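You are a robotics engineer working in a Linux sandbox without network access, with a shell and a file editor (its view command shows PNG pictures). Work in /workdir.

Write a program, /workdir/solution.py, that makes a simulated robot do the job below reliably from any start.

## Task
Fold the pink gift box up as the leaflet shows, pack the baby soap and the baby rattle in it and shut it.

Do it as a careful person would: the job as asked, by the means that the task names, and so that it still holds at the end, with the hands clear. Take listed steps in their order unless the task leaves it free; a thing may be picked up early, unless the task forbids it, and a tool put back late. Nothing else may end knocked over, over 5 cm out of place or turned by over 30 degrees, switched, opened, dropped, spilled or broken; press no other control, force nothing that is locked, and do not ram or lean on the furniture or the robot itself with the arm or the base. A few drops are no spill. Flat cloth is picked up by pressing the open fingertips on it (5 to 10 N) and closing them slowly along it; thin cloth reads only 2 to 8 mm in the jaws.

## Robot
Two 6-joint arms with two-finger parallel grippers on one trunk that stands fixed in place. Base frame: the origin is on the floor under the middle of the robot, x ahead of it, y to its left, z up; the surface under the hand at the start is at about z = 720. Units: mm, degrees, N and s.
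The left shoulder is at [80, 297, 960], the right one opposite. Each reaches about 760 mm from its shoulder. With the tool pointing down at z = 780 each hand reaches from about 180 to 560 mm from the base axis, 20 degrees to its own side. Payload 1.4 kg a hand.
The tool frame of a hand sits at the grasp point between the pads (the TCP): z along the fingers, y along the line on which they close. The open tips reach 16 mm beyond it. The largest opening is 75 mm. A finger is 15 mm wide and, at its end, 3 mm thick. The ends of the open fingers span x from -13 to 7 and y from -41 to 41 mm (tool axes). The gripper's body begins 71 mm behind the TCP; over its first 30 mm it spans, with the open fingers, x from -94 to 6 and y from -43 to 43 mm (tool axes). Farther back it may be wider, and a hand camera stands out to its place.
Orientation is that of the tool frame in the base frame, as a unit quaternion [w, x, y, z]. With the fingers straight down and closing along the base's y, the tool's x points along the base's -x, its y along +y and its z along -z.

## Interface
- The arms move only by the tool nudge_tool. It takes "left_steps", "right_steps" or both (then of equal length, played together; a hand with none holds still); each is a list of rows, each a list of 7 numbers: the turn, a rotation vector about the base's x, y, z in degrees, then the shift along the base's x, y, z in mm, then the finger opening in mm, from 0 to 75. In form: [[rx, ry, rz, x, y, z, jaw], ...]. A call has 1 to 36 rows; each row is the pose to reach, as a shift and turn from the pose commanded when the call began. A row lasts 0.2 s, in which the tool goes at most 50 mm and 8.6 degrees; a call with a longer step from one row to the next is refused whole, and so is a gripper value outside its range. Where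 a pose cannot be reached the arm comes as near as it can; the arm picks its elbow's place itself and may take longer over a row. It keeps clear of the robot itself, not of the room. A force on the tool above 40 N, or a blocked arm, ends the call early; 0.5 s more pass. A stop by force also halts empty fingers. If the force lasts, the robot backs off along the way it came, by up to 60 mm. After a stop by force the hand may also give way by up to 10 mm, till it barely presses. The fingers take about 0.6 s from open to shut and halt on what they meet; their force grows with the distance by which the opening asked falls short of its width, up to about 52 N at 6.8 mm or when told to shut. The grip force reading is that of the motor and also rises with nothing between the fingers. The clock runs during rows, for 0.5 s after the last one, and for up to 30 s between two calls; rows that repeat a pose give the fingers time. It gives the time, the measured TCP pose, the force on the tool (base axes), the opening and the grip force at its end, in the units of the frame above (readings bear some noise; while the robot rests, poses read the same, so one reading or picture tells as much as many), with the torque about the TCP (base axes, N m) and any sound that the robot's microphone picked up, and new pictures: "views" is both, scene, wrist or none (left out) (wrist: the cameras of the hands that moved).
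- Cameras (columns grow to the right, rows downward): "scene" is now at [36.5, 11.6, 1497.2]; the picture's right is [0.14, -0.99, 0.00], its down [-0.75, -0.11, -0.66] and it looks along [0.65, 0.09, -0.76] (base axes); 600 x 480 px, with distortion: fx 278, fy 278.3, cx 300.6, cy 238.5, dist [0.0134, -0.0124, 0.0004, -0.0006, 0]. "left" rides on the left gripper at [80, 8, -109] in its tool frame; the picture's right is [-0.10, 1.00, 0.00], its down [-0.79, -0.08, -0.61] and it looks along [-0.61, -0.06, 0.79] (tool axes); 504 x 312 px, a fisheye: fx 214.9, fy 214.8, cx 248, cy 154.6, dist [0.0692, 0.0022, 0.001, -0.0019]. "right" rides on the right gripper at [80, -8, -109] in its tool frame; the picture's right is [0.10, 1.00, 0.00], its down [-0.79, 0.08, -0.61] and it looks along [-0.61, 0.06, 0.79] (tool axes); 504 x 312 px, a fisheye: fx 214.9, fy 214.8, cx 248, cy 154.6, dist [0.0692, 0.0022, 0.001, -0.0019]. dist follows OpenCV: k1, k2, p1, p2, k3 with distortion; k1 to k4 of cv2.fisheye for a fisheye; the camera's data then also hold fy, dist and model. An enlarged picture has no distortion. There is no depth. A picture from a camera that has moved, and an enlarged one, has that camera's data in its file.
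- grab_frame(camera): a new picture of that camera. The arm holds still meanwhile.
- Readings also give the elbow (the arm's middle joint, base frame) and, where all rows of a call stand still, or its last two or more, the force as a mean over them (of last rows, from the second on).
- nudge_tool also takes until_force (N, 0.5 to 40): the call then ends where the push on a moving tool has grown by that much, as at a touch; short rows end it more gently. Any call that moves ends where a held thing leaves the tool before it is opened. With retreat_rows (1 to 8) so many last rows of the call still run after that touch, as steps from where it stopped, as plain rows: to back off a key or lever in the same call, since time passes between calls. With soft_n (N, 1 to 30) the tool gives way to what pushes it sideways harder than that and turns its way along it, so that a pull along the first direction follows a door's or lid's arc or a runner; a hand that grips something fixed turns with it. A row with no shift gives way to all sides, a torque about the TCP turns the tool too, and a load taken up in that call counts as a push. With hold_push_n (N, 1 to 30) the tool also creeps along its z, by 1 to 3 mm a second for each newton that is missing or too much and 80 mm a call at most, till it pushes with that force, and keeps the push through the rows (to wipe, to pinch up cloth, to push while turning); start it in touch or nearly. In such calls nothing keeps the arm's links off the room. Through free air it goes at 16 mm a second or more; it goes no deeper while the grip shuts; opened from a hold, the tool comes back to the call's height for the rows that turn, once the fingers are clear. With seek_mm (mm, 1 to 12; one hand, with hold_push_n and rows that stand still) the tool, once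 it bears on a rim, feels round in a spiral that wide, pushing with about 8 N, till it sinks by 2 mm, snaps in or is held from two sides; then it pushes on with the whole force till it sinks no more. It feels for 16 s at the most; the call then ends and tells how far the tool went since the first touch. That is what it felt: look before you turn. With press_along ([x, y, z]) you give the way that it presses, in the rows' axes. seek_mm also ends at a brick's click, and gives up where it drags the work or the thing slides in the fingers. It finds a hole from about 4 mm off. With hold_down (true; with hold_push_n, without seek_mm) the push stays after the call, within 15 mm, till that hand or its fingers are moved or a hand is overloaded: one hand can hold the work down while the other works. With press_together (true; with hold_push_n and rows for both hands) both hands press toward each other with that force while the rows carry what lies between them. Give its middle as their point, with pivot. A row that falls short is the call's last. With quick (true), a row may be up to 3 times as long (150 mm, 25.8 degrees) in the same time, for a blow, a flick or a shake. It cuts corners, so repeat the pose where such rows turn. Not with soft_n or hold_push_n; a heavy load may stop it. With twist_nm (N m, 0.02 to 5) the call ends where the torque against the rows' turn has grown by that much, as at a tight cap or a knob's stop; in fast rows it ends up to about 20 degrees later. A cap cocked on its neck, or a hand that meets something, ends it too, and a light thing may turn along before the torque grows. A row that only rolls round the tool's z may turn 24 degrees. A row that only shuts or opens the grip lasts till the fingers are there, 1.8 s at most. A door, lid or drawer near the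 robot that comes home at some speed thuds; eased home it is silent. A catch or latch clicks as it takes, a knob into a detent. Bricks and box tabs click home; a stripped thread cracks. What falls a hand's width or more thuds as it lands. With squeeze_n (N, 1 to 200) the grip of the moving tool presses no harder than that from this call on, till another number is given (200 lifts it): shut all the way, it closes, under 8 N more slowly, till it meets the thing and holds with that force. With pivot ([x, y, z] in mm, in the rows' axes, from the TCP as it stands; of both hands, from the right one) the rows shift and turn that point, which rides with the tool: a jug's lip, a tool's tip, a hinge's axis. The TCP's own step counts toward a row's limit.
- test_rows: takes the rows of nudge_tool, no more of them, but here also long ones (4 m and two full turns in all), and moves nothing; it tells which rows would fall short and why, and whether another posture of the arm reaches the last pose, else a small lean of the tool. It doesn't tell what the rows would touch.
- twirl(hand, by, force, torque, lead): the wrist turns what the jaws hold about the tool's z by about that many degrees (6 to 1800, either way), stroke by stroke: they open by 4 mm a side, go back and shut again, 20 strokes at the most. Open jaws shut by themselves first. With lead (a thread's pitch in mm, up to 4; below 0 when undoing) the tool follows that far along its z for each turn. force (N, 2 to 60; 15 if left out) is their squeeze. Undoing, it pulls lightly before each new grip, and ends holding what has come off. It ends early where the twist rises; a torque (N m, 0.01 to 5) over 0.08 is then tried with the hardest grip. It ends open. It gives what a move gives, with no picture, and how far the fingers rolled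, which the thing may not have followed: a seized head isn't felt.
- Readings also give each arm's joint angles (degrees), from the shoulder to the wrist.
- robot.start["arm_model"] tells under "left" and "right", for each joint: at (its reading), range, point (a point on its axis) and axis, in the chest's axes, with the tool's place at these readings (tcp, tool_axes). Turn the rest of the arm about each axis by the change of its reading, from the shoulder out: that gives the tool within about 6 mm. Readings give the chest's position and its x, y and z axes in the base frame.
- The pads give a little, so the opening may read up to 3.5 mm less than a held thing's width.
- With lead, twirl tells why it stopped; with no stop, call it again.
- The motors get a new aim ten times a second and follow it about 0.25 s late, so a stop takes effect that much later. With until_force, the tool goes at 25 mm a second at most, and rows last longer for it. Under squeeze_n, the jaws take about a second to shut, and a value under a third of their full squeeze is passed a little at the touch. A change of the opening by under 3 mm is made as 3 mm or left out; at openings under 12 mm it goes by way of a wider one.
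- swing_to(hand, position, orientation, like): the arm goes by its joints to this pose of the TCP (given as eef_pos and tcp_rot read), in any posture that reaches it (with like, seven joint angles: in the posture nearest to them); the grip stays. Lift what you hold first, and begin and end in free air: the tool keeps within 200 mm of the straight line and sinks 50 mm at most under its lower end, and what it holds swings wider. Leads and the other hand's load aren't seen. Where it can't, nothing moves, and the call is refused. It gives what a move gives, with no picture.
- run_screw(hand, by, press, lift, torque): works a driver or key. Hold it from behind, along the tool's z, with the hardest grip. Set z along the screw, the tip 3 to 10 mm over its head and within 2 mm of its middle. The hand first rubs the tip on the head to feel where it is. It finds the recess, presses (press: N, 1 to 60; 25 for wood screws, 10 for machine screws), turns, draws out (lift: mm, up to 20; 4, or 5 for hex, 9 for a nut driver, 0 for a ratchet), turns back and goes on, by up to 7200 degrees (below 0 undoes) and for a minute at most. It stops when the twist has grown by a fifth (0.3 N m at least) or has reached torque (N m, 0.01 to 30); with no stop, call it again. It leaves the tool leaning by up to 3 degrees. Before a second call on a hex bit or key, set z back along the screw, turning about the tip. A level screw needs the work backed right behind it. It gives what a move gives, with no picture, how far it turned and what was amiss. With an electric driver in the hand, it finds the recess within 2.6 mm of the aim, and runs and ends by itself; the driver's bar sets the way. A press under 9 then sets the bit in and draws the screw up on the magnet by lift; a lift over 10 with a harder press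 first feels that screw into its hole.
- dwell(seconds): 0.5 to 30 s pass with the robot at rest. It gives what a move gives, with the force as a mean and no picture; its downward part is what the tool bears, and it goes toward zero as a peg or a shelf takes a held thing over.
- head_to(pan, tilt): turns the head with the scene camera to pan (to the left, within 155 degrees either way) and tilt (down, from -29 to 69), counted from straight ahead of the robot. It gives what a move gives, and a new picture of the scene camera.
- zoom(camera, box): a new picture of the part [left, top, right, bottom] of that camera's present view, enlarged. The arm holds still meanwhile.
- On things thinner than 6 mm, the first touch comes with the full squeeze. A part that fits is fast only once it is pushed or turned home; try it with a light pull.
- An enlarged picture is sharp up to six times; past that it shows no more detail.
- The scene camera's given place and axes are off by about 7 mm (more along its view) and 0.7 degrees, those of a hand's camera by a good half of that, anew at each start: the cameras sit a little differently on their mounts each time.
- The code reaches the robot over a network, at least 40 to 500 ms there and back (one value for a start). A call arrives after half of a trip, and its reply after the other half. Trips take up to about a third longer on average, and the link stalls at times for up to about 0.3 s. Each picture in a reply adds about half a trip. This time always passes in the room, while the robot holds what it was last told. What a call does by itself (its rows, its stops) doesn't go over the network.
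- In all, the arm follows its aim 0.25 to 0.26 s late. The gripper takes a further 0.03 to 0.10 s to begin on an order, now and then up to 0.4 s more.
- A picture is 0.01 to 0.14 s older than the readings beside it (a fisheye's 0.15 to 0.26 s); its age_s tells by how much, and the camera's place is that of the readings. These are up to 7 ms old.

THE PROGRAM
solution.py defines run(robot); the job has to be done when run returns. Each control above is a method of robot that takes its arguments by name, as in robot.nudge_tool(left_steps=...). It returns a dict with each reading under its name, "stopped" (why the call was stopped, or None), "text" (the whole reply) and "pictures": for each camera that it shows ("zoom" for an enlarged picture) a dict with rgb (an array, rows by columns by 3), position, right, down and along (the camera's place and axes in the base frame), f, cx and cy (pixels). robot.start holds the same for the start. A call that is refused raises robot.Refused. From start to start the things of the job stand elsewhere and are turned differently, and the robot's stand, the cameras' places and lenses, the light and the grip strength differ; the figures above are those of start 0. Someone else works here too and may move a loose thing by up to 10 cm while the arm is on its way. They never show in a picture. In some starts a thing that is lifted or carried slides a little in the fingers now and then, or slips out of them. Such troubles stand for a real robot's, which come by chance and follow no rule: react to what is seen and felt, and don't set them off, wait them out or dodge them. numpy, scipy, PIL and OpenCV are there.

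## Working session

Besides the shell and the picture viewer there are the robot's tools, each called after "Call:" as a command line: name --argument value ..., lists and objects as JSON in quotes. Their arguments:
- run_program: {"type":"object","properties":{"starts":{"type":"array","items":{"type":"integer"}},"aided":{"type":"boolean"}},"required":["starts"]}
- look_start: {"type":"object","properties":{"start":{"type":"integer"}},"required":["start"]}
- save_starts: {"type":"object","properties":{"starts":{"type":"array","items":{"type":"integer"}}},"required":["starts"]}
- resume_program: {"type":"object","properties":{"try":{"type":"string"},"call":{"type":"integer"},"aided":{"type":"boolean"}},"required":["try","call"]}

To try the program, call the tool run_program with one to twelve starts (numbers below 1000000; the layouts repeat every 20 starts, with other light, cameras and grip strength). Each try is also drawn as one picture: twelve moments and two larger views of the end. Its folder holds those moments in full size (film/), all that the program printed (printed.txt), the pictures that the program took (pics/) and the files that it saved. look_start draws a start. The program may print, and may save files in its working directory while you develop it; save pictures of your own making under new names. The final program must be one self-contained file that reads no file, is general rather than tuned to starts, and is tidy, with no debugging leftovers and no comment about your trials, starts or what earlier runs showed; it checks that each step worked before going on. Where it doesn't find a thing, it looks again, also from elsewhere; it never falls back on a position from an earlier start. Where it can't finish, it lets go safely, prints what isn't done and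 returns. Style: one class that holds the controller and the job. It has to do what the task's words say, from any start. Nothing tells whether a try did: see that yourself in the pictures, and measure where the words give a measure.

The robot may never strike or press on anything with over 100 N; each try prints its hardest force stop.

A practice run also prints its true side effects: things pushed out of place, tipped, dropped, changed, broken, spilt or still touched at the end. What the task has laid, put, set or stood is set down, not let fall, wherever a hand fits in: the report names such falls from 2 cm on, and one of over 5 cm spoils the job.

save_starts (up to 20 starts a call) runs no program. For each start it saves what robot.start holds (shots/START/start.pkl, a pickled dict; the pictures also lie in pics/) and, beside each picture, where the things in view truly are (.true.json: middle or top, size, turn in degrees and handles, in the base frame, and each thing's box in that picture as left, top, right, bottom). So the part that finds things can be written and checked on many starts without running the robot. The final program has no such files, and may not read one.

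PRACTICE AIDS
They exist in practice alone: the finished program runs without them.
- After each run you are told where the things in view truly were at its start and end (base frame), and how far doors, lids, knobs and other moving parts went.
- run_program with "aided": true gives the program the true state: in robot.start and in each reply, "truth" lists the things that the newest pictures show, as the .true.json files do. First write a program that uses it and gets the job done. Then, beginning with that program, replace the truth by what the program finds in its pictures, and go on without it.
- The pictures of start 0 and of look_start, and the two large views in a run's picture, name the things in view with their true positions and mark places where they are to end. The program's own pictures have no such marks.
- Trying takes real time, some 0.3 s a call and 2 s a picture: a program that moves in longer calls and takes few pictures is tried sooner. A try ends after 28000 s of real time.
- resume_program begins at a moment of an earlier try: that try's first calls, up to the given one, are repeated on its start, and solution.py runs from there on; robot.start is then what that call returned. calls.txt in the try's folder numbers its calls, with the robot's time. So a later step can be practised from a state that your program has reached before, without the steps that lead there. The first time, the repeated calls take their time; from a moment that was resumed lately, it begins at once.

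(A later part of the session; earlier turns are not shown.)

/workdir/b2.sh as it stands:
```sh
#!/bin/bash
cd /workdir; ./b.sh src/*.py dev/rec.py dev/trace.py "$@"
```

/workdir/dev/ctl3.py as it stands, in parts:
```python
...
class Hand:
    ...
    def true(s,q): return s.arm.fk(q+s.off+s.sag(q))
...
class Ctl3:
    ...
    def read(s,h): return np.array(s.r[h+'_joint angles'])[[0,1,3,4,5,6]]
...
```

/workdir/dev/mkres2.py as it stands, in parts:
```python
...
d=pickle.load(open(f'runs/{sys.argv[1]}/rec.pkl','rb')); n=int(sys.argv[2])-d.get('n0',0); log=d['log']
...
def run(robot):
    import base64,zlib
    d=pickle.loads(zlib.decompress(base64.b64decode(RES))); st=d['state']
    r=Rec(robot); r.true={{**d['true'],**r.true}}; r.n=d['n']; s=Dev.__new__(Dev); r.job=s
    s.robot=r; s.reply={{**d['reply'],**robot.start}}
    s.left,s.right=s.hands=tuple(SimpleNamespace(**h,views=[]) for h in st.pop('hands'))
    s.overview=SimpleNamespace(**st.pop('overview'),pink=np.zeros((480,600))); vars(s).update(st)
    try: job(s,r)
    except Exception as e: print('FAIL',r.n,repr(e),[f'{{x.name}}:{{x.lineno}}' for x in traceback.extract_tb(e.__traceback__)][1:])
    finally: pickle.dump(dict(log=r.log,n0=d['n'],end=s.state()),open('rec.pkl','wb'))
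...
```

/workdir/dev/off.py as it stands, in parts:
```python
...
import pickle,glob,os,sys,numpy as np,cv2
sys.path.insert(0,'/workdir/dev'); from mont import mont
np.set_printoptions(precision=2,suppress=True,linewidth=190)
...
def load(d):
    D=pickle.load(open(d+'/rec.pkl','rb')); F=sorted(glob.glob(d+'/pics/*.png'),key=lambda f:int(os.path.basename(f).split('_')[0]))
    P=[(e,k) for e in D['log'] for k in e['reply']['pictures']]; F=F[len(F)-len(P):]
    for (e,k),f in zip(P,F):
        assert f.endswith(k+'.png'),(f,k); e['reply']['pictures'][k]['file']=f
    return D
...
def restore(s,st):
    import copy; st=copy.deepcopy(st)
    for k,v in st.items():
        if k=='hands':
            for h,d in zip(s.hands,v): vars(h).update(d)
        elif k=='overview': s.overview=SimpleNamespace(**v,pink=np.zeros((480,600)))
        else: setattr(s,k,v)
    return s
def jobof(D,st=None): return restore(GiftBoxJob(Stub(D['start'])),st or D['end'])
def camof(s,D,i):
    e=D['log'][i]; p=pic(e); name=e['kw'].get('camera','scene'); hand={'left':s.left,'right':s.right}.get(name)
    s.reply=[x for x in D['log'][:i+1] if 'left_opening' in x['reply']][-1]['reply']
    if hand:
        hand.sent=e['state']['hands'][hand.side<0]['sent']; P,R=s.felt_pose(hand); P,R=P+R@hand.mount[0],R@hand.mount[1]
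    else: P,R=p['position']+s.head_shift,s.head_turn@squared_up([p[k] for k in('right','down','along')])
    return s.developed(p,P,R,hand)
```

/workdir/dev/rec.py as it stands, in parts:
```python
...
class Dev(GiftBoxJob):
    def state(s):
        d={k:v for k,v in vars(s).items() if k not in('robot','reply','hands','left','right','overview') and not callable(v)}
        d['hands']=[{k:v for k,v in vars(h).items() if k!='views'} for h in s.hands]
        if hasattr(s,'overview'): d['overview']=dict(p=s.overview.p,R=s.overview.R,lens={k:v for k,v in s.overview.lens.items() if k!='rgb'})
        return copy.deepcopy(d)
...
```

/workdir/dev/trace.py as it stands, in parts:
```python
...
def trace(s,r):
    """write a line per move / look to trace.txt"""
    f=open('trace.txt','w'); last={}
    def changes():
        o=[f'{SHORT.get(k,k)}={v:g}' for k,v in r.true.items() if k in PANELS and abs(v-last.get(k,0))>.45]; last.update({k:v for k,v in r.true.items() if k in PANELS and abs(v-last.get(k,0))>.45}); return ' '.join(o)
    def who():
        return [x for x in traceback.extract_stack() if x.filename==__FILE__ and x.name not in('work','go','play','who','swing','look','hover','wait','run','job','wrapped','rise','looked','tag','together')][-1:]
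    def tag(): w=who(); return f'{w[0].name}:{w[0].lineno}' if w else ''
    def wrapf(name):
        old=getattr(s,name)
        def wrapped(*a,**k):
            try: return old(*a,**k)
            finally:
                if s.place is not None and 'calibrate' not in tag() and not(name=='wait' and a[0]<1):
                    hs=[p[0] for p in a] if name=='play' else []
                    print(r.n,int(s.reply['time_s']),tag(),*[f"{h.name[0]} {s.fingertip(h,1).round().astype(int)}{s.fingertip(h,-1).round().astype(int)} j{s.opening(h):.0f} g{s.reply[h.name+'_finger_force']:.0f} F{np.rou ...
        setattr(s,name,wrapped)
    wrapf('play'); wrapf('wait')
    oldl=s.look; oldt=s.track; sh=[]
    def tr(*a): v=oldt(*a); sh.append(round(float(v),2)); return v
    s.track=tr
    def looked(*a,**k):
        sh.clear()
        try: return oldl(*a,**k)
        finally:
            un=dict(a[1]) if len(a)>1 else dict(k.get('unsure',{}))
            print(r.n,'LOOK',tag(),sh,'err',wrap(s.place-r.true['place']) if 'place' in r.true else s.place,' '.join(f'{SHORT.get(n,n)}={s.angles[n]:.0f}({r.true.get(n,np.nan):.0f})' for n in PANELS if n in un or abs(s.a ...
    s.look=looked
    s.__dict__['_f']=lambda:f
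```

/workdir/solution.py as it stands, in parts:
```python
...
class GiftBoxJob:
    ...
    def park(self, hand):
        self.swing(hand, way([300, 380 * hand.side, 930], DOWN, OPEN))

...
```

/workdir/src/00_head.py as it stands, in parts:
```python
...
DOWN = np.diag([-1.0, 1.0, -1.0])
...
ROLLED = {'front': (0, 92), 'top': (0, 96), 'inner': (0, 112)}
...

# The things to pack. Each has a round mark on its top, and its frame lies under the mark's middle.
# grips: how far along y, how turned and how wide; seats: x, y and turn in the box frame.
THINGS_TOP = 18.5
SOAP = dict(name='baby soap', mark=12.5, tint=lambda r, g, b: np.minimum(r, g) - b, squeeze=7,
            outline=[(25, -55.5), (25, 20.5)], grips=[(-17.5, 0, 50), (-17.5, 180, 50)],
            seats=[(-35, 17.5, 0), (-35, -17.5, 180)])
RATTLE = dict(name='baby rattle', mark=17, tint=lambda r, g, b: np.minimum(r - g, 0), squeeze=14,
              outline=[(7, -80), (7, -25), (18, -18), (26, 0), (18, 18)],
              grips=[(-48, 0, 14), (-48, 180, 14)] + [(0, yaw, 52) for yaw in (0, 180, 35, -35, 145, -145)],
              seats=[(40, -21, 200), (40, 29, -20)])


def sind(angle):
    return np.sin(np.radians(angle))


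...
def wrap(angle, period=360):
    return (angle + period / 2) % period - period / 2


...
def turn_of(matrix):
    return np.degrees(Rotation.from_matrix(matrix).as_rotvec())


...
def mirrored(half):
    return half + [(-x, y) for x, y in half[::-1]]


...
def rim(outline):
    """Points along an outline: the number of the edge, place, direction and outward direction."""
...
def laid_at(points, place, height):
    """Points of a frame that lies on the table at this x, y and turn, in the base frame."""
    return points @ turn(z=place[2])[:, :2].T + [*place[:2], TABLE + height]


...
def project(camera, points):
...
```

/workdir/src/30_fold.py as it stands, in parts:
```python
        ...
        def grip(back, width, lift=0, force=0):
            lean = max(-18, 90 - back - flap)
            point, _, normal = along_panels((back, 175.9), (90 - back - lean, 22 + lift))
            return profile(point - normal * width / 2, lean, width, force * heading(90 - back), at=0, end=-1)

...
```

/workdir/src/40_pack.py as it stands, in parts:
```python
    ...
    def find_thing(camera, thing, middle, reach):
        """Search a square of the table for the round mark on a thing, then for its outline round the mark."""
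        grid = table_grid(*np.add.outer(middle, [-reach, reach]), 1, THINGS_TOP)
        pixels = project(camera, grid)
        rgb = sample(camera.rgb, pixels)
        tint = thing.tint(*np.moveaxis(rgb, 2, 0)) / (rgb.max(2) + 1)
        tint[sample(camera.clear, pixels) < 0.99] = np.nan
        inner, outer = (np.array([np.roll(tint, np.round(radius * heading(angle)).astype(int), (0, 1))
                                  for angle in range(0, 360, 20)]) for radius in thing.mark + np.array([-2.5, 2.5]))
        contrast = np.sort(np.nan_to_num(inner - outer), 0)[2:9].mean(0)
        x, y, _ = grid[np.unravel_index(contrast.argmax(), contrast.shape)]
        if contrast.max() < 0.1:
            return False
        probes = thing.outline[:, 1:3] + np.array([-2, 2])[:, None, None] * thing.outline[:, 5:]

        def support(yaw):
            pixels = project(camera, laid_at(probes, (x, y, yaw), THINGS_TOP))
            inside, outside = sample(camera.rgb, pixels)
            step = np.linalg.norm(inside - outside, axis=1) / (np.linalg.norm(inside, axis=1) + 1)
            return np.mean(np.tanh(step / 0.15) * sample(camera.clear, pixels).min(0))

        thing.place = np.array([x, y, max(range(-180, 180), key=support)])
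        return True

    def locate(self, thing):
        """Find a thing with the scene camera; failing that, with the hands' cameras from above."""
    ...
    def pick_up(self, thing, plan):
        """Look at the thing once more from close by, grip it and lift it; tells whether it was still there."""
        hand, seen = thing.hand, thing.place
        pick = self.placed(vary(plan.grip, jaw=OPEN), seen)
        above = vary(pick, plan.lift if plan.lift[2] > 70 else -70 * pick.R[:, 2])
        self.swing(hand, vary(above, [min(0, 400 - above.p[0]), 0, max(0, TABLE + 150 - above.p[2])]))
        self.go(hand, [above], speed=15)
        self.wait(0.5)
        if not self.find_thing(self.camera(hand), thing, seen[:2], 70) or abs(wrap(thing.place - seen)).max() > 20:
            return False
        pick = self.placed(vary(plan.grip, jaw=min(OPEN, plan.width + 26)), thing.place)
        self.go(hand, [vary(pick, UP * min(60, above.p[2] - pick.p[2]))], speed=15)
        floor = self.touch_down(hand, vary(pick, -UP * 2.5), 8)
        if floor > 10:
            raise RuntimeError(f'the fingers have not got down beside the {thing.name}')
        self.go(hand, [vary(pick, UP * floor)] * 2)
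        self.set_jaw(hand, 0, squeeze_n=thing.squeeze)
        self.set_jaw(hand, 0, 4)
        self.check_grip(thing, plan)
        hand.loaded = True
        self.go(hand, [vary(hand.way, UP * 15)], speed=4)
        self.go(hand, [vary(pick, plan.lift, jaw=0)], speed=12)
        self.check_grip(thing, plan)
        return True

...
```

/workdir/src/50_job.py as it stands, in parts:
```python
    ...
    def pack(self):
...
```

```bash
cd /workdir && cat dev/mont.py; cat > dev/t36.py <<'E'
from off import *
ims=[]
for st in (4,13,15):
    D=load(f'runs/043_start{st}'); s=jobof(D); I=[i for i,e in enumerate(D['log']) if e['reply']['pictures']][-6:]
    for k in range(6):
        th=s.things[k//3]; cam=camof(s,D,I[k]); t=D['log'][I[k]]['true'][th.name[5:]]; off=(17.5,27)[k//3]
        m=laid_at(np.array([0,off]),(t[0],t[1],t[3]),0)[:2]
        im=cam.lens['rgb'].copy()
        for o,reach,col in ((th,70,(0,255,0)),(s.things[1-k//3],200,(255,0,0))):
            if s.find_thing(cam,o,m+10,reach):
                for p in project(cam,laid_at(o.outline[:,1:3],o.place,THINGS_TOP)): cv2.circle(im,tuple(p.round().astype(int).tolist()),1,col,-1)
        ims.append(cv2.resize(im,(504,340))[...,::-1])
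cv2.imwrite('/tmp/m.png',np.vstack([np.hstack(ims[i:i+3]) for i in range(0,18,3)]))
E
python3 dev/t36.py
```

```text
import sys,glob,cv2,numpy as np
# usage: mont.py run idx... ; writes pics/m.png
def mont(ims,cols=3,w=500,out='/workdir/pics/m.png',labels=None):
    ims=[cv2.resize(i,(w,int(i.shape[0]*w/i.shape[1])),interpolation=cv2.INTER_AREA if i.shape[1]>w else cv2.INTER_CUBIC) for i in ims]
    rows=[]
    for k in range(0,len(ims),cols):
        h=max(i.shape[0] for i in ims[k:k+cols]); W=np.zeros((h,w*cols,3),np.uint8)
        for j,i in enumerate(ims[k:k+cols]):
            W[:i.shape[0],j*w:(j+1)*w]=i
            if labels: cv2.putText(W,str(labels[k+j]),(j*w+3,14),0,.5,(0,0,255),1)
        rows.append(W)
    cv2.imwrite(out,np.vstack(rows))
if __name__=='__main__':
    run=sorted(glob.glob('/workdir/runs/*'))[-1] if sys.argv[1]=='l' else glob.glob('/workdir/runs/%03d*'%int(sys.argv[1]))[0]
    cols,w=int(sys.argv[2]),int(sys.argv[3]); fs=sorted(glob.glob(run+'/pics/*.png')); fs=[f for f in fs if '/000_' not in f]
    sel=[]
    for a in sys.argv[4:]:
        if ':' in a: sel+=fs[slice(*[int(x) if x else None for x in a.split(':')])]
        else: sel.append(fs[int(a)])
    sel=sel or fs
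    mont([cv2.imread(f) for f in sel],cols,w,labels=[str(fs.index(f))+' '+f.split('/')[-1][:-4] for f in sel]); print(run,len(fs))
```

View /tmp/m.png

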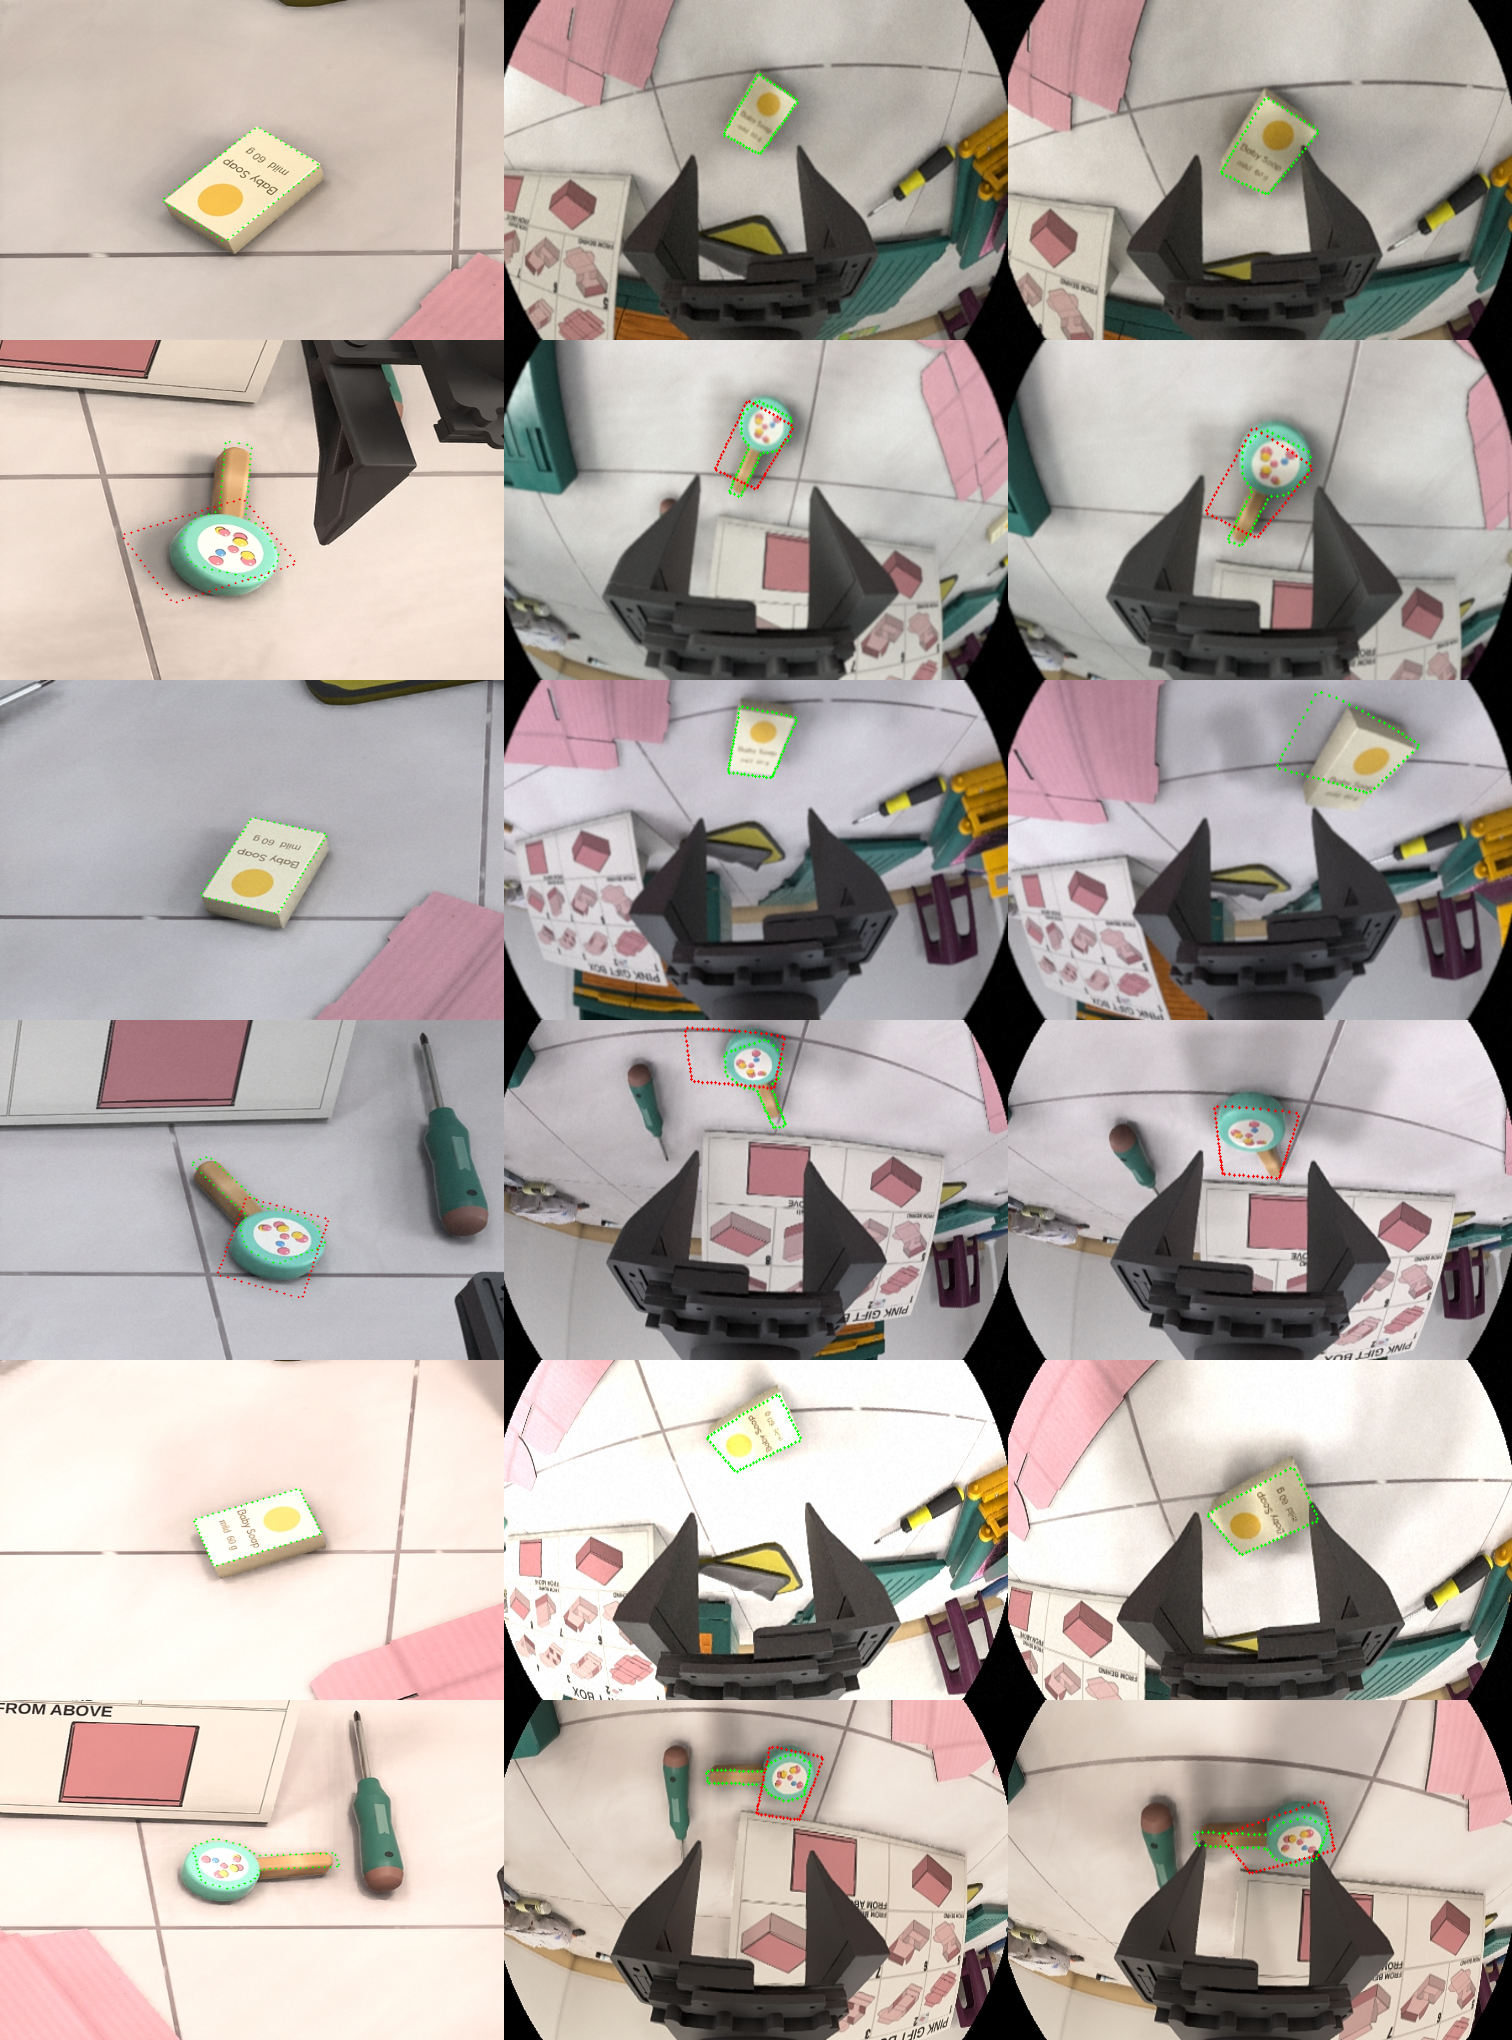

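```bash
cd /workdir && cat > /tmp/p.py <<'E'
import sys; sys.path.insert(0,'/workdir/dev'); from sub import sub
sub('/workdir/src/00_head.py',(("# The things to pack.","\n\ndef sind"),'''# The things to pack. Each has a round mark on its top, and its frame lies under the mark's middle.
# rim: the height of its outline; grips: how far along y, how turned and how wide; seats: x, y and turn in the box.
THINGS_TOP = 18.5
SOAP = dict(name='baby soap', mark=12.5, tint=lambda r, g, b: np.maximum(np.minimum(r, g) - b, g / 6),
            outline=[(25, -55.5), (25, 20.5)], rim=18.5, squeeze=7,
            grips=[(-17.5, 0, 50), (-17.5, 180, 50)], seats=[(-35, 17.5, 0), (-35, -17.5, 180)])
RATTLE = dict(name='baby rattle', mark=17, tint=lambda r, g, b: np.minimum(r - g, 0),
              outline=[(7, -80), (7, -25), (18, -18), (26, 0), (18, 18)], rim=9, squeeze=14,
              grips=[(-48, 0, 14), (-48, 180, 14)] + [(0, yaw, 52) for yaw in (0, 180, 35, -35, 145, -145)],
              seats=[(40, -21, 200), (40, 29, -20)])
'''))
sub('/workdir/src/40_pack.py',("laid_at(probes, (x, y, yaw), THINGS_TOP)","laid_at(probes, (x, y, yaw), thing.rim)"),
("        return True\n\n    def locate","        thing.dbg = contrast.max(), support(thing.place[2])\n        return True\n\n    def locate"),("contrast.max() < 0.1:","contrast.max() < 0.01:"))
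E
python3 /tmp/p.py; cat > dev/t35.py <<'E'
from off import *
import time
for st in (0,4,8,13,15):
    D=load(f'runs/043_start{st}'); s=jobof(D); I=[i for i,e in enumerate(D['log']) if e['reply']['pictures']][-6:]
    for k in range(6):
        th=s.things[k//3]; cam=camof(s,D,I[k]); t=D['log'][I[k]]['true'][th.name[5:]]; off=(17.5,27)[k//3]
        m=laid_at(np.array([0,off]),(t[0],t[1],t[3]),0)[:2]; t0=time.time(); th.dbg=[0]
        ok=s.find_thing(cam,th,m+10,70); o=s.things[1-k//3]
        print(st,th.name,k%3,ok,wrap(th.place-[*m,t[3]]),np.array(th.dbg),('false',np.array(o.dbg)) if s.find_thing(cam,o,m,270) else '',round(time.time()-t0,2))
E
python3 dev/t35.py
```

```text
0 baby soap 0 True [ 0.  0. -1.] [0.31 0.96]  0.29
0 baby soap 1 True [-7.  0.  0.] [0.28 0.82]  0.19
0 baby soap 2 True [-6.  0.  0.] [0.33 0.69]  0.19
0 baby rattle 0 True [ 5.  1. -3.] [0.32 0.67] ('false', array([0.03, 0.53], dtype=float32)) 0.23
0 baby rattle 1 True [-7.  3. -1.] [0.29 0.76]  0.19
0 baby rattle 2 True [-6.  0. -1.] [0.32 0.54]  0.18
4 baby soap 0 True [-13.   7.  -1.] [0.3  0.93]  0.19
4 baby soap 1 True [-1. -3. -2.] [0.28 0.87]  0.17
4 baby soap 2 True [-2. -1. -1.] [0.31 0.68]  0.15
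4 baby rattle 0 True [-4.  5. -1.] [0.32 0.79] ('false', array([0.01, 0.55], dtype=float32)) 0.2
4 baby rattle 1 True [-4. -3. -1.] [0.32 0.73]  0.16
4 baby rattle 2 True [-4. -2. -1.] [0.37 0.71]  0.16
8 baby soap 0 True [3. 1. 0.] [0.29 0.93]  0.15
8 baby soap 1 True [-7.  1. -2.] [0.28 0.91]  0.15
8 baby soap 2 True [-5.  0. -1.] [0.29 0.73]  0.15
8 baby rattle 0 True [ 5.  3. -3.] [0.3  0.77] ('false', array([0.07, 0.51], dtype=float32)) 0.18
8 baby rattle 1 True [-6. -3.  0.] [0.27 0.79] ('false', array([0.02, 0.56], dtype=float32)) 0.18
8 baby rattle 2 True [-3.  2. 12.] [0.19 0.62] ('false', array([0.03, 0.52], dtype=float32)) 0.19
13 baby soap 0 True [ 6.  5. -1.] [0.29 0.91]  0.15
13 baby soap 1 True [-12.   2.   0.] [0.2  0.73]  0.15
13 baby soap 2 True [-13.  -4.  -1.] [0.21 0.58]  0.15
13 baby rattle 0 True [12.  6. -4.] [0.37 0.79] ('false', array([0.02, 0.49], dtype=float32)) 0.18
13 baby rattle 1 True [-17.   6.  -2.] [0.29 0.78]  0.19
13 baby rattle 2 True [-23.   7.  -4.] [0.07 0.71]  0.15
15 baby soap 0 True [-16.   6.   1.] [0.24 0.87]  0.16
15 baby soap 1 True [ 3. -3.  0.] [0.34 0.58]  0.15
15 baby soap 2 True [ 9. -4.  1.] [0.29 0.6 ]  0.16
15 baby rattle 0 True [-10.   8.   4.] [0.26 0.77] ('false', array([0.03, 0.49], dtype=float32)) 0.18
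15 baby rattle 1 True [5. 2. 1.] [0.3  0.82] ('false', array([0.04, 0.49], dtype=float32)) 0.19
15 baby rattle 2 True [  1.   1. -12.] [0.3  0.66] ('false', array([0.04, 0.48], dtype=float32)) 0.18
```

```bash
cd /workdir && cat b.sh; cat > /tmp/p.py <<'E'
import sys; sys.path.insert(0,'/workdir/dev'); from sub import sub
sub('/workdir/src/40_pack.py',("        thing.dbg = contrast.max(), support(thing.place[2])\n",""),("contrast.max() < 0.01:","contrast.max() < 0.13:"),
("plan.lift if plan.lift[2] > 70 else -70 * pick.R[:, 2])","plan.lift if plan.lift[2] > 110 else -110 * pick.R[:, 2])"))
sub('/workdir/dev/rec.py',("'right','overview')","'right','overview','things')"),
("        if hasattr(s,'overview')","        d['places']=[t.place for t in s.things]\n        if hasattr(s,'overview')"),
("    except Exception as e: print","    except BaseException as e: print"))
sub('/workdir/dev/trace.py',("'looked','tag','together')","'looked','tag','together','set_jaw','park','tr','ft','lg')"),
("sh.append(round(float(v),2))","sh.append(int(v))"),
("        sh.clear()\n","        sh.clear(); un=dict(s.unsure)\n"),
("            un=dict(a[1]) if len(a)>1 else dict(k.get('unsure',{}))\n",""),
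("    s.__dict__['_f']","""    oldf=s.find_thing
    def ft(cam,th,*a):
        v=oldf(cam,th,*a); t=r.true.get(th.name[5:])
        e=wrap(th.place-[*laid_at(np.array([0,17.5 if 'soap' in th.name else 27]),(t[0],t[1],t[3]),0)[:2],t[3]]) if v and t is not None else ''
        print(r.n,'FIND',tag(),th.name,cam.hand.name if cam.hand else 'scene',v,th.place,'err',e,'true',t,file=f,flush=True); return v
    s.find_thing=ft
    oldp=s.plan_carry
    def lg(th,goals):
        v=oldp(th,goals); print(r.n,'PLAN',th.name,v and (v.width,v.grip.p,turn_of(v.grip.R@DOWN.T),np.array(v.goal),v.lift),file=f,flush=True); return v
    s.plan_carry=lg
    oldg=s.let_go
    def gone():
        e=sys.exc_info(); print(r.n,'TROUBLE',repr(e[1]),[f'{x.name}:{x.lineno}' for x in traceback.extract_tb(e[2])][1:],file=f,flush=True); print('   at call',r.n); oldg()
    s.let_go=gone
    s.__dict__['_f']"""),("SHORT={","import sys\nSHORT={"))
sub('/workdir/dev/off.py',("        else: setattr(s,k,v)","        elif k=='places':\n            for t,p in zip(s.things,v): t.place=p\n        else: setattr(s,k,v)"))
sub('/workdir/dev/mkres2.py',("vars(s).update(st)","s.things=[SimpleNamespace(**{{**t,'outline':rim(np.array(mirrored(t['outline']),float))}},hand=h,place=p) for t,h,p in zip((SOAP,RATTLE),s.hands,st.pop('places'))]; vars(s).update(st)"))
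E
python3 /tmp/p.py
cat > dev/j3.py <<'E'
def job(s,r):
    trace(s,r); s.run()
E
cat dev/t32.py; python3 dev/t32.py
```

```text
#!/bin/bash
cd /workdir; cat "$@" > solution.py; python3 -m py_compile solution.py
import json,glob,numpy as np,cv2
G={'__name__':'x'}; exec(open('src/00_head.py').read(),G); globals().update(G)
im=np.full((4*330,5*520,3),255,np.uint8)
for s in range(20):
    T={}
    for f in glob.glob(f'shots/{s}/pics/*.true.json'):
        d=json.load(open(f)); d=d if isinstance(d,list) else d.get('things',d)
        for t in d: T[t['name']]=t
    if s==0: print([(k,v) for k,v in T.items() if 'baby' in k or 'leaf' in k])
    ox,oy=(s%5)*520,(s//5)*330
    P=lambda p:np.round(np.c_[ox+260-np.array(p)[:,1]/2,oy+400-np.array(p)[:,0]/2]).astype(np.int32)
    b=T['pink gift box']; pl=[*b['centre'][:2],b['yaw']]
    for place,col in((pl,(200,170,255)),(WORKPLACE,(255,150,0))):
        for c in corners(panel_frames(place,dict.fromkeys(PANELS,0.))): cv2.polylines(im,[P(c)],True,col,1)
    o=f'{s:2d} box {np.round(pl)}'
    for k,t in T.items():
        if 'gift' in k or 'centre' not in t or 'size' not in t: continue
        w,l=t['size'][:2]; c=(np.array([[1,1,0],[1,-1,0],[-1,-1,0],[-1,1,0]])*[w/2,l/2,0])@turn(z=t['yaw']).T+t['centre']
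        if abs(t['centre'][1])<520 and t['centre'][0]<800: cv2.polylines(im,[P(c)],True,(0,150,0) if 'baby' in k else (0,0,0),2 if 'baby' in k else 1)
        if 'baby' in k: o+=f" {k[5:]} {np.round(t['centre'][:2])} {t['yaw']:.0f}"
    cv2.putText(im,str(s),(ox+5,oy+20),0,.7,(0,0,255),2); cv2.rectangle(im,(ox,oy),(ox+519,oy+329),(128,128,128)); print(o)
cv2.imwrite('pics/layouts.png',cv2.resize(im,None,fx=.75,fy=.75,interpolation=cv2.INTER_AREA))
[('baby soap', {'name': 'baby soap', 'centre': [547.0, 313.0, 729.0], 'size': [50.0, 76.0, 19.0], 'yaw': 113.0, 'tilt': 0, 'foot_top_z': [720.0, 739.0], 'box': [267, 119, 305, 165]}), ('baby rattle', {'name': 'baby rattle', 'centre': [533.0, -309.0, 729.0], 'size': [52.0, 106.0, 18.0], 'yaw': 130.0, 'tilt': 0, 'foot_top_z': [720.0, 738.0], 'box': [22, 146, 56, 175]})]
 0 box [429. 115. 178.] soap [547. 313.] 113 rattle [ 533. -309.] 130
 1 box [ 366. -107.  146.] soap [492. 147.] -176 rattle [ 459. -365.] -48
 2 box [329.  20. 140.] soap [467. 253.] -118 rattle [ 515. -290.] -117
 3 box [ 440.   99. -179.] soap [569. 346.] -48 rattle [ 534. -269.] -54
 4 box [277. -57. 143.] soap [494. 169.] 52 rattle [ 413. -407.] 72
 5 box [320.  15. 177.] soap [537. 290.] -20 rattle [ 499. -276.] -74
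 6 box [310. -97. 147.] soap [534. 178.] -88 rattle [ 501. -343.] 97
 7 box [ 302.   32. -158.] soap [493. 285.] -11 rattle [ 470. -316.] -69
 8 box [301.  37. 159.] soap [496. 259.] 179 rattle [ 519. -275.] 177
 9 box [388. 127. 155.] soap [602. 291.] -119 rattle [ 578. -238.] 117
10 box [317. -33. 154.] soap [483. 182.] -50 rattle [ 501. -366.] 30
11 box [ 388.  -67. -165.] soap [601. 162.] -83 rattle [ 565. -427.] 126
12 box [295.  79. 164.] soap [489. 280.] -173 rattle [ 484. -260.] 157
13 box [467. -39. 151.] soap [633. 181.] 73 rattle [ 644. -381.] 114
14 box [ 388.  -97. -147.] soap [516. 106.] 102 rattle [ 541. -440.] 20
15 box [ 365.   31. -155.] soap [562. 244.] -156 rattle [ 603. -325.] 7
16 box [306.  33. 162.] soap [462. 365.] -127 rattle [ 489. -197.] 134
17 box [393. 119. 165.] soap [528. 335.] -124 rattle [ 525. -255.] -16
18 box [348. -11. 142.] soap [473. 218.] -17 rattle [ 481. -349.] -93
19 box [ 283.  -50. -154.] soap [483. 104.] -37 rattle [ 494. -437.] 141
```

```bash
cd /workdir && cat > dev/dry3.py <<'E'
# kinematic dry run of the whole job on a layout: readings follow commands, looks are scripted
import pickle,sys,numpy as np,os,json,glob
G={'__name__':'x'}; exec(compile(open('/workdir/solution.py').read(),'solution.py','exec'),G); globals().update(G)
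st=int(sys.argv[1]); os.makedirs(f'/tmp/dry{st}',exist_ok=True); os.chdir(f'/tmp/dry{st}')
S=pickle.load(open(f'/workdir/shots/{st}/start.pkl','rb')); T={}
for f in glob.glob(f'/workdir/shots/{st}/pics/*.true.json'):
    d=json.load(open(f)); d=d if isinstance(d,list) else d.get('things',d)
    for t in d: T[t['name']]=t
place=np.array([*T['pink gift box']['centre'][:2],T['pink gift box']['yaw']%360])
class Fake:
    Refused=KeyError
    def __init__(s): s.start=dict(S); s.t=0; s.jaw={'left':75,'right':75}
    def __getattr__(s,k):
        def f(**kw):
            r=dict(S,pictures={},stopped=None,text='')
            s.t+=.5+.2*len(kw.get('left_steps') or kw.get('right_steps') or [])+kw.get('seconds',0); r['time_s']=s.t
            for h in JOB[0].hands:
                r[h.name+'_joint angles']=np.insert(h.q,2,0)
                if h.name+'_steps' in kw: s.jaw[h.name]=kw[h.name+'_steps'][-1][6]
                r[h.name+'_opening']=s.jaw[h.name]
            if kw.get('squeeze_n')==24: r['heard']='click'
            return r
        return f
JOB=[]
def cs(s):
    JOB.append(s); s.place=place; s.park(s.left); s.park(s.right); s.robot.true['place']=place
    for th,o in zip(s.things,(17.5,27)):
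        t=T[th.name]; th.true=np.r_[laid_at(np.array([0,o]),(*t['centre'][:2],t['yaw']),0)[:2],t['yaw']]
def look(s,hand=None,slack=4):
    for n,(a,b) in s.unsure.items():
        if 'ear' in n: s.angles[n]=(87 if s.angles[n]>-8 or 'left' in n else 25) if b>50 else -38
        elif a==78: s.angles[n]=90
        elif s.unsure is ROLLED: pass
        elif n=='back' and b<70: s.angles[n]=15 if b==45 else 43
        elif n=='lid' and b<30: s.angles[n]=6
        elif n in('back','lid') or (a,b)==(40,110): pass
        else: s.angles[n]=min(b,88.5 if n!='flap' else 60,s.angles[n]+(12 if n=='inner' else 24))
    s.unsure={}
def locate(s,th):
    if th.place is None: th.place=th.true
def stands(s,thing):
    offset = (thing.outline[:, 2].min() + thing.outline[:, 2].max()) / 2
    return [(*laid_at(np.array([0, -offset]), (400,390*thing.hand.side, yaw), 0)[:2], yaw) for yaw in (90, -90, 60, 120, -60, -120, 30, 150, -30, -150, 0, 180)]
J=GiftBoxJob
J.calibrate_scene=cs; J.calibrate=lambda s,n:0; J.look=look; J.locate=locate; J.stands=stands; J.camera=lambda s,h=None:SimpleNamespace(hand=h)
J.find_thing=staticmethod(lambda *a:True); J.check_grip=lambda *a:0
if len(sys.argv)>2: exec(open(sys.argv[2]).read())
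r=Fake(); G['run'](r); print('ok',st,r.t); os.system("grep -h 'PLAN\|TROUBLE' trace.txt")
E
./b2.sh dev/j3.py; nproc; time python3 dev/dry3.py 0
```

```text
2
4 PLAN baby soap (50, array([  0. , -14.7,  19.3]), array([ -7.9,  -7.9, -89.8]), array([382.5, 390. ,  90. ]), array([ 0.,  0., 32.]))
23 PLAN baby rattle (14, array([  0. , -45.2,  19.3]), array([ -7.9,  -7.9, -89.8]), array([ 369., -390.,   90.]), array([ 0.,  0., 32.]))
275 PLAN baby soap (50, array([ -2.5, -14.8,  24. ]), array([ -0.8, -14.9, -88.8]), array([410.6,  56.3, 358. ]), array([ 0. ,  0. , 77.5]))
294 PLAN baby rattle (52, array([ 0. ,  0. , 18.5]), array([  -0.,   -0., -125.]), array([334. ,  12.4, 158. ]), array([  0. ,   0. , 192.5]))
The box is folded, packed and shut.
ok 0 770.7999999999995/workdir/dev/dry3.py:48: SyntaxWarning: invalid escape sequence '\|'
  r=Fake(); G['run'](r); print('ok',st,r.t); os.system("grep -h 'PLAN\|TROUBLE' trace.txt")

real	0m6.807s
user	0m8.185s
sys	0m0.090s
```

```bash
cd /workdir && sed -i "s/grep -h 'PLAN\\\\|TROUBLE'/egrep -h 'PLAN|TROUBLE'/" dev/dry3.py && for s in $(seq 1 19); do python3 dev/dry3.py $s 2>&1 | sed 's/array//g; s/  */ /g'; done
```

```text
4 PLAN baby soap (50, ([ 0. , -14.7, 19.3]), ([ -7.9, -7.9, -89.8]), ([382.5, 390. , 90. ]), ([ 0., 0., 32.]))
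305 PLAN baby soap (50, ([ -2.5, -14.8, 24. ]), ([ -0.8, -14.9, -88.8]), ([410. , 57.5, 360. ]), ([ 0. , 0. , 77.5]))
324 PLAN baby rattle (14, ([ -0. , -50.8, 19.3]), ([ 7.9, -7.9, 89.8]), ([335., 61., 380.]), ([ 0. , 0. , 192.5]))
The box is folded, packed and shut.
ok 1 834.4999999999998
4 PLAN baby soap (50, ([ -0. , -20.3, 19.3]), ([ 7.9, -7.9, 89.8]), ([417.5, 390. , -90. ]), ([ 0., 0., 32.]))
23 PLAN baby rattle (14, ([ -0. , -50.8, 19.3]), ([ 7.9, -7.9, 89.8]), ([ 431., -390., -90.]), ([ 0., 0., 32.]))
311 PLAN baby soap (50, ([ 2.5, -20.2, 24. ]), ([14.9, -0.8, 90.3]), ([410. , 22.5, 180. ]), ([ 0. , 0. , 77.5]))
330 PLAN baby rattle (14, ([ -0. , -50.8, 19.3]), ([ 7.9, -7.9, 89.8]), ([335., 61., 380.]), ([ 0. , 0. , 192.5]))
The box is folded, packed and shut.
ok 2 831.7999999999997
4 PLAN baby rattle (14, ([ -0. , -50.8, 19.3]), ([ 7.9, -7.9, 89.8]), ([ 431., -390., -90.]), ([ 0., 0., 32.]))
256 PLAN baby soap (50, ([ 2.5, -23.4, 24.2]), ([ 24.3, -10.3, 90.3]), ([410.3, 23.1, 181. ]), ([ 0. , 0. , 77.5]))
275 PLAN baby rattle (14, ([ -0. , -50.8, 19.3]), ([ 7.9, -7.9, 89.8]), ([334.6, 60.3, 381. ]), ([ 0. , 0. , 192.5]))
The box is folded, packed and shut.
ok 3 744.5999999999997
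4 PLAN baby soap (50, ([ 0. , -14.7, 19.3]), ([ -7.9, -7.9, -89.8]), ([382.5, 390. , 90. ]), ([ 0., 0., 32.]))
292 PLAN baby soap (50, ([ -2.5, -14.8, 24. ]), ([ -0.8, -14.9, -88.8]), ([410. , 57.5, 360. ]), ([ 0. , 0. , 77.5]))
311 PLAN baby rattle (52, ([ 0. , 0. , 18.5]), ([ -0., -0., -125.]), ([335., 11., 160.]), ([ 0. , 0. , 192.5]))
The box is folded, packed and shut.
ok 4 806.1999999999995
4 PLAN baby soap (50, ([ 0. , -14.7, 19.3]), ([ -7.9, -7.9, -89.8]), ([382.5, 390. , 90. ]), ([ 0., 0., 32.]))
23 PLAN baby rattle (14, ([ -0. , -50.8, 19.3]), ([ 7.9, -7.9, 89.8]), ([ 431., -390., -90.]), ([ 0., 0., 32.]))
293 PLAN baby soap (50, ([ -2.5, -14.8, 24. ]), ([ -0.8, -14.9, -88.8]), ([410. , 57.5, 360. ]), ([ 0. , 0. , 77.5]))
312 PLAN baby rattle (14, ([ -0. , -50.8, 19.3]), ([ 7.9, -7.9, 89.8]), ([335., 61., 380.]), ([ 0. , 0. , 192.5]))
The box is folded, packed and shut.
ok 5 799.7999999999997
4 PLAN baby soap (50, ([ -0. , -20.3, 19.3]), ([ 7.9, -7.9, 89.8]), ([417.5, 390. , -90. ]), ([ 0., 0., 32.]))
305 PLAN baby soap (50, ([ 2.5, -20.2, 24. ]), ([14.9, -0.8, 90.3]), ([410. , 22.5, 180. ]), ([ 0. , 0. , 77.5]))
324 PLAN baby rattle (52, ([ 0. , 0. , 18.5]), ([ -0., -0., -125.]), ([335., 11., 160.]), ([ 0. , 0. , 192.5]))
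The box is folded, packed and shut.
ok 6 827.6999999999996
4 PLAN baby soap (50, ([ 0. , -14.7, 19.3]), ([ -7.9, -7.9, -89.8]), ([382.5, 390. , 90. ]), ([ 0., 0., 32.]))
23 PLAN baby rattle (14, ([ -0. , -50.8, 19.3]), ([ 7.9, -7.9, 89.8]), ([ 431., -390., -90.]), ([ 0., 0., 32.]))
293 PLAN baby soap (50, ([ -2.5, -14.8, 24. ]), ([ -0.8, -14.9, -88.8]), ([409.4, 58.7, 362. ]), ([ 0. , 0. , 77.5]))
312 PLAN baby rattle (14, ([ -0. , -50.8, 19.3]), ([ 7.9, -7.9, 89.8]), ([334.3, 59.6, 382. ]), ([ 0. , 0. , 192.5]))
The box is folded, packed and shut.
ok 7 802.3999999999996
4 PLAN baby soap (50, ([ 0. , -14.7, 19.3]), ([ -7.9, -7.9, -89.8]), ([382.5, 390. , 90. ]), ([ 0., 0., 32.]))
23 PLAN baby rattle (14, ([ 0. , -45.2, 19.3]), ([ -7.9, -7.9, -89.8]), ([ 369., -390., 90.]), ([ 0., 0., 32.]))
293 PLAN baby soap (50, ([ -2.5, -14.8, 24. ]), ([ -0.8, -14.9, -88.8]), ([410.3, 56.9, 359. ]), ([ 0. , 0. , 77.5]))
312 PLAN baby rattle (52, ([ 0. , 0. , 18.5]), ([ -0., -0., -125.]), ([334.5, 11.7, 159. ]), ([ 0. , 0. , 192.5]))
The box is folded, packed and shut.
ok 8 808.7999999999993
4 PLAN baby soap (50, ([ -0. , -23.5, 19.6]), ([ 17.3, -17.3, 88.8]), ([417.5, 390. , -90. ]), ([ 0., 0., 32.]))
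23 PLAN baby rattle (52, ([ 0. , 2.8, 19.3]), ([ -7.9, -7.9, -89.8]), ([ 369., -390., 90.]), ([ 0., 0., 32.]))
311 PLAN baby soap (50, ([ 2.5, -20.2, 24. ]), ([14.9, -0.8, 90.3]), ([410. , 22.5, 180. ]), ([ 0. , 0. , 77.5]))
330 PLAN baby rattle (52, ([ 0. , 0. , 18.5]), ([ -0., -0., -125.]), ([335., 11., 160.]), ([ 0. , 0. , 192.5]))
The box is folded, packed and shut.
ok 9 831.9999999999995
4 PLAN baby soap (50, ([ -0. , -20.3, 19.3]), ([ 7.9, -7.9, 89.8]), ([417.5, 390. , -90. ]), ([ 0., 0., 32.]))
23 PLAN baby rattle (14, ([ 0. , -45.2, 19.3]), ([ -7.9, -7.9, -89.8]), ([ 369., -390., 90.]), ([ 0., 0., 32.]))
311 PLAN baby soap (50, ([ 2.5, -20.2, 24. ]), ([14.9, -0.8, 90.3]), ([410. , 22.5, 180. ]), ([ 0. , 0. , 77.5]))
330 PLAN baby rattle (52, ([ 0. , 0. , 18.5]), ([ -0., -0., -125.]), ([335., 11., 160.]), ([ 0. , 0. , 192.5]))
The box is folded, packed and shut.
ok 10 832.7999999999996
4 PLAN baby soap (50, ([ -0. , -23.5, 19.6]), ([ 17.3, -17.3, 88.8]), ([417.5, 390. , -90. ]), ([ 0., 0., 32.]))
274 PLAN baby soap (50, ([ 2.5, -20.2, 24. ]), ([14.9, -0.8, 90.3]), ([410. , 22.5, 180. ]), ([ 0. , 0. , 77.5]))
293 PLAN baby rattle None
293 PLAN baby rattle (14, ([ 0. , -45.2, 19.3]), ([ -7.9, -7.9, -89.8]), ([ 369., -390., 90.]), ([ 0., 0., 32.]))
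312 PLAN baby rattle (52, ([ 0. , 0. , 18.5]), ([ -0., -0., -125.]), ([335., 11., 160.]), ([ 0. , 0. , 192.5]))
The box is folded, packed and shut.
ok 11 805.1999999999992
4 PLAN baby soap (50, ([ 0. , -14.7, 19.3]), ([ -7.9, -7.9, -89.8]), ([382.5, 390. , 90. ]), ([ 0., 0., 32.]))
23 PLAN baby rattle (14, ([ 0. , -45.2, 19.3]), ([ -7.9, -7.9, -89.8]), ([ 369., -390., 90.]), ([ 0., 0., 32.]))
293 PLAN baby soap (50, ([ -2.5, -14.8, 24. ]), ([ -0.8, -14.9, -88.8]), ([410. , 57.5, 360. ]), ([ 0. , 0. , 77.5]))
312 PLAN baby rattle (52, ([ 0. , 0. , 18.5]), ([ -0., -0., -125.]), ([335., 11., 160.]), ([ 0. , 0. , 192.5]))
The box is folded, packed and shut.
ok 12 804.5999999999995
4 PLAN baby soap (50, ([ 0. , -11.5, 19.6]), ([-17.3, -17.3, -88.8]), ([382.5, 390. , 90. ]), ([ 0., 0., 32.]))
292 PLAN baby soap (50, ([ -2.5, -14.8, 24. ]), ([ -0.8, -14.9, -88.8]), ([410. , 57.5, 360. ]), ([ 0. , 0. , 77.5]))
311 PLAN baby rattle None
311 PLAN baby rattle (52, ([ 0. , 6. , 19.6]), ([-17.3, -17.3, -88.8]), ([ 369., -390., 90.]), ([ 0., 0., 32.]))
330 PLAN baby rattle (52, ([ 0. , 0. , 18.5]), ([ -0., -0., -125.]), ([335., 11., 160.]), ([ 0. , 0. , 192.5]))
The box is folded, packed and shut.
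ok 13 840.1999999999991
4 PLAN baby soap (50, ([ 0. , -14.7, 19.3]), ([ -7.9, -7.9, -89.8]), ([382.5, 390. , 90. ]), ([ 0., 0., 32.]))
292 PLAN baby soap (50, ([ -2.5, -14.8, 24. ]), ([ -0.8, -14.9, -88.8]), ([410. , 57.5, 360. ]), ([ 0. , 0. , 77.5]))
311 PLAN baby rattle (52, ([-3.6, 0.8, 24.1]), ([ 3.5, -13.5, -54. ]), ([335., 11., 160.]), ([ 0. , 0. , 192.5]))
The box is folded, packed and shut.
ok 14 811.7999999999994
4 PLAN baby soap (50, ([ -0. , -20.3, 19.3]), ([ 7.9, -7.9, 89.8]), ([417.5, 390. , -90. ]), ([ 0., 0., 32.]))
23 PLAN baby rattle (52, ([ 0. , 0. , 18.5]), ([ -0., -0., -125.]), ([ 369., -390., 90.]), ([ 0., 0., 32.]))
298 PLAN baby soap (50, ([ 2.5, -20.2, 24. ]), ([14.9, -0.8, 90.3]), ([410. , 22.5, 180. ]), ([ 0. , 0. , 77.5]))
317 PLAN baby rattle (52, ([ 0. , 0. , 18.5]), ([ -0., -0., -125.]), ([335., 11., 160.]), ([ 0. , 0. , 192.5]))
The box is folded, packed and shut.
ok 15 816.2999999999995
4 PLAN baby rattle (14, ([ 0. , -45.2, 19.3]), ([ -7.9, -7.9, -89.8]), ([ 369., -390., 90.]), ([ 0., 0., 32.]))
274 PLAN baby soap (50, ([ 2.5, -20.2, 24. ]), ([14.9, -0.8, 90.3]), ([410. , 22.5, 180. ]), ([ 0. , 0. , 77.5]))
293 PLAN baby rattle (52, ([ 0. , 0. , 18.5]), ([ -0., -0., -125.]), ([335., 11., 160.]), ([ 0. , 0. , 192.5]))
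The box is folded, packed and shut.
ok 16 769.5999999999997
4 PLAN baby soap (50, ([ -0. , -20.3, 19.3]), ([ 7.9, -7.9, 89.8]), ([417.5, 390. , -90. ]), ([ 0., 0., 32.]))
23 PLAN baby rattle (14, ([ 0. , -45.2, 19.3]), ([ -7.9, -7.9, -89.8]), ([ 369., -390., 90.]), ([ 0., 0., 32.]))
293 PLAN baby soap (50, ([ 2.5, -20.2, 24. ]), ([14.9, -0.8, 90.3]), ([410. , 22.5, 180. ]), ([ 0. , 0. , 77.5]))
312 PLAN baby rattle (52, ([ 0. , 0. , 18.5]), ([ -0., -0., -125.]), ([335., 11., 160.]), ([ 0. , 0. , 192.5]))
The box is folded, packed and shut.
ok 17 804.7999999999994
4 PLAN baby soap (50, ([ 0. , -14.7, 19.3]), ([ -7.9, -7.9, -89.8]), ([382.5, 390. , 90. ]), ([ 0., 0., 32.]))
292 PLAN baby soap (50, ([ -2.5, -14.8, 24. ]), ([ -0.8, -14.9, -88.8]), ([410. , 57.5, 360. ]), ([ 0. , 0. , 77.5]))
311 PLAN baby rattle (14, ([ -0. , -50.8, 19.3]), ([ 7.9, -7.9, 89.8]), ([335., 61., 380.]), ([ 0. , 0. , 192.5]))
The box is folded, packed and shut.
ok 18 808.1999999999994
4 PLAN baby soap (50, ([ 0. , -14.7, 19.3]), ([ -7.9, -7.9, -89.8]), ([382.5, 390. , 90. ]), ([ 0., 0., 32.]))
292 PLAN baby soap (50, ([ -2.5, -14.8, 24. ]), ([ -0.8, -14.9, -88.8]), ([410. , 57.5, 360. ]), ([ 0. , 0. , 77.5]))
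311 PLAN baby rattle (14, ([ 0. , -48. , 18.5]), ([ 0., 0., 90.]), ([335., 61., 380.]), ([ 0. , 0. , 192.5]))
The box is folded, packed and shut.
ok 19 820.3999999999995
```

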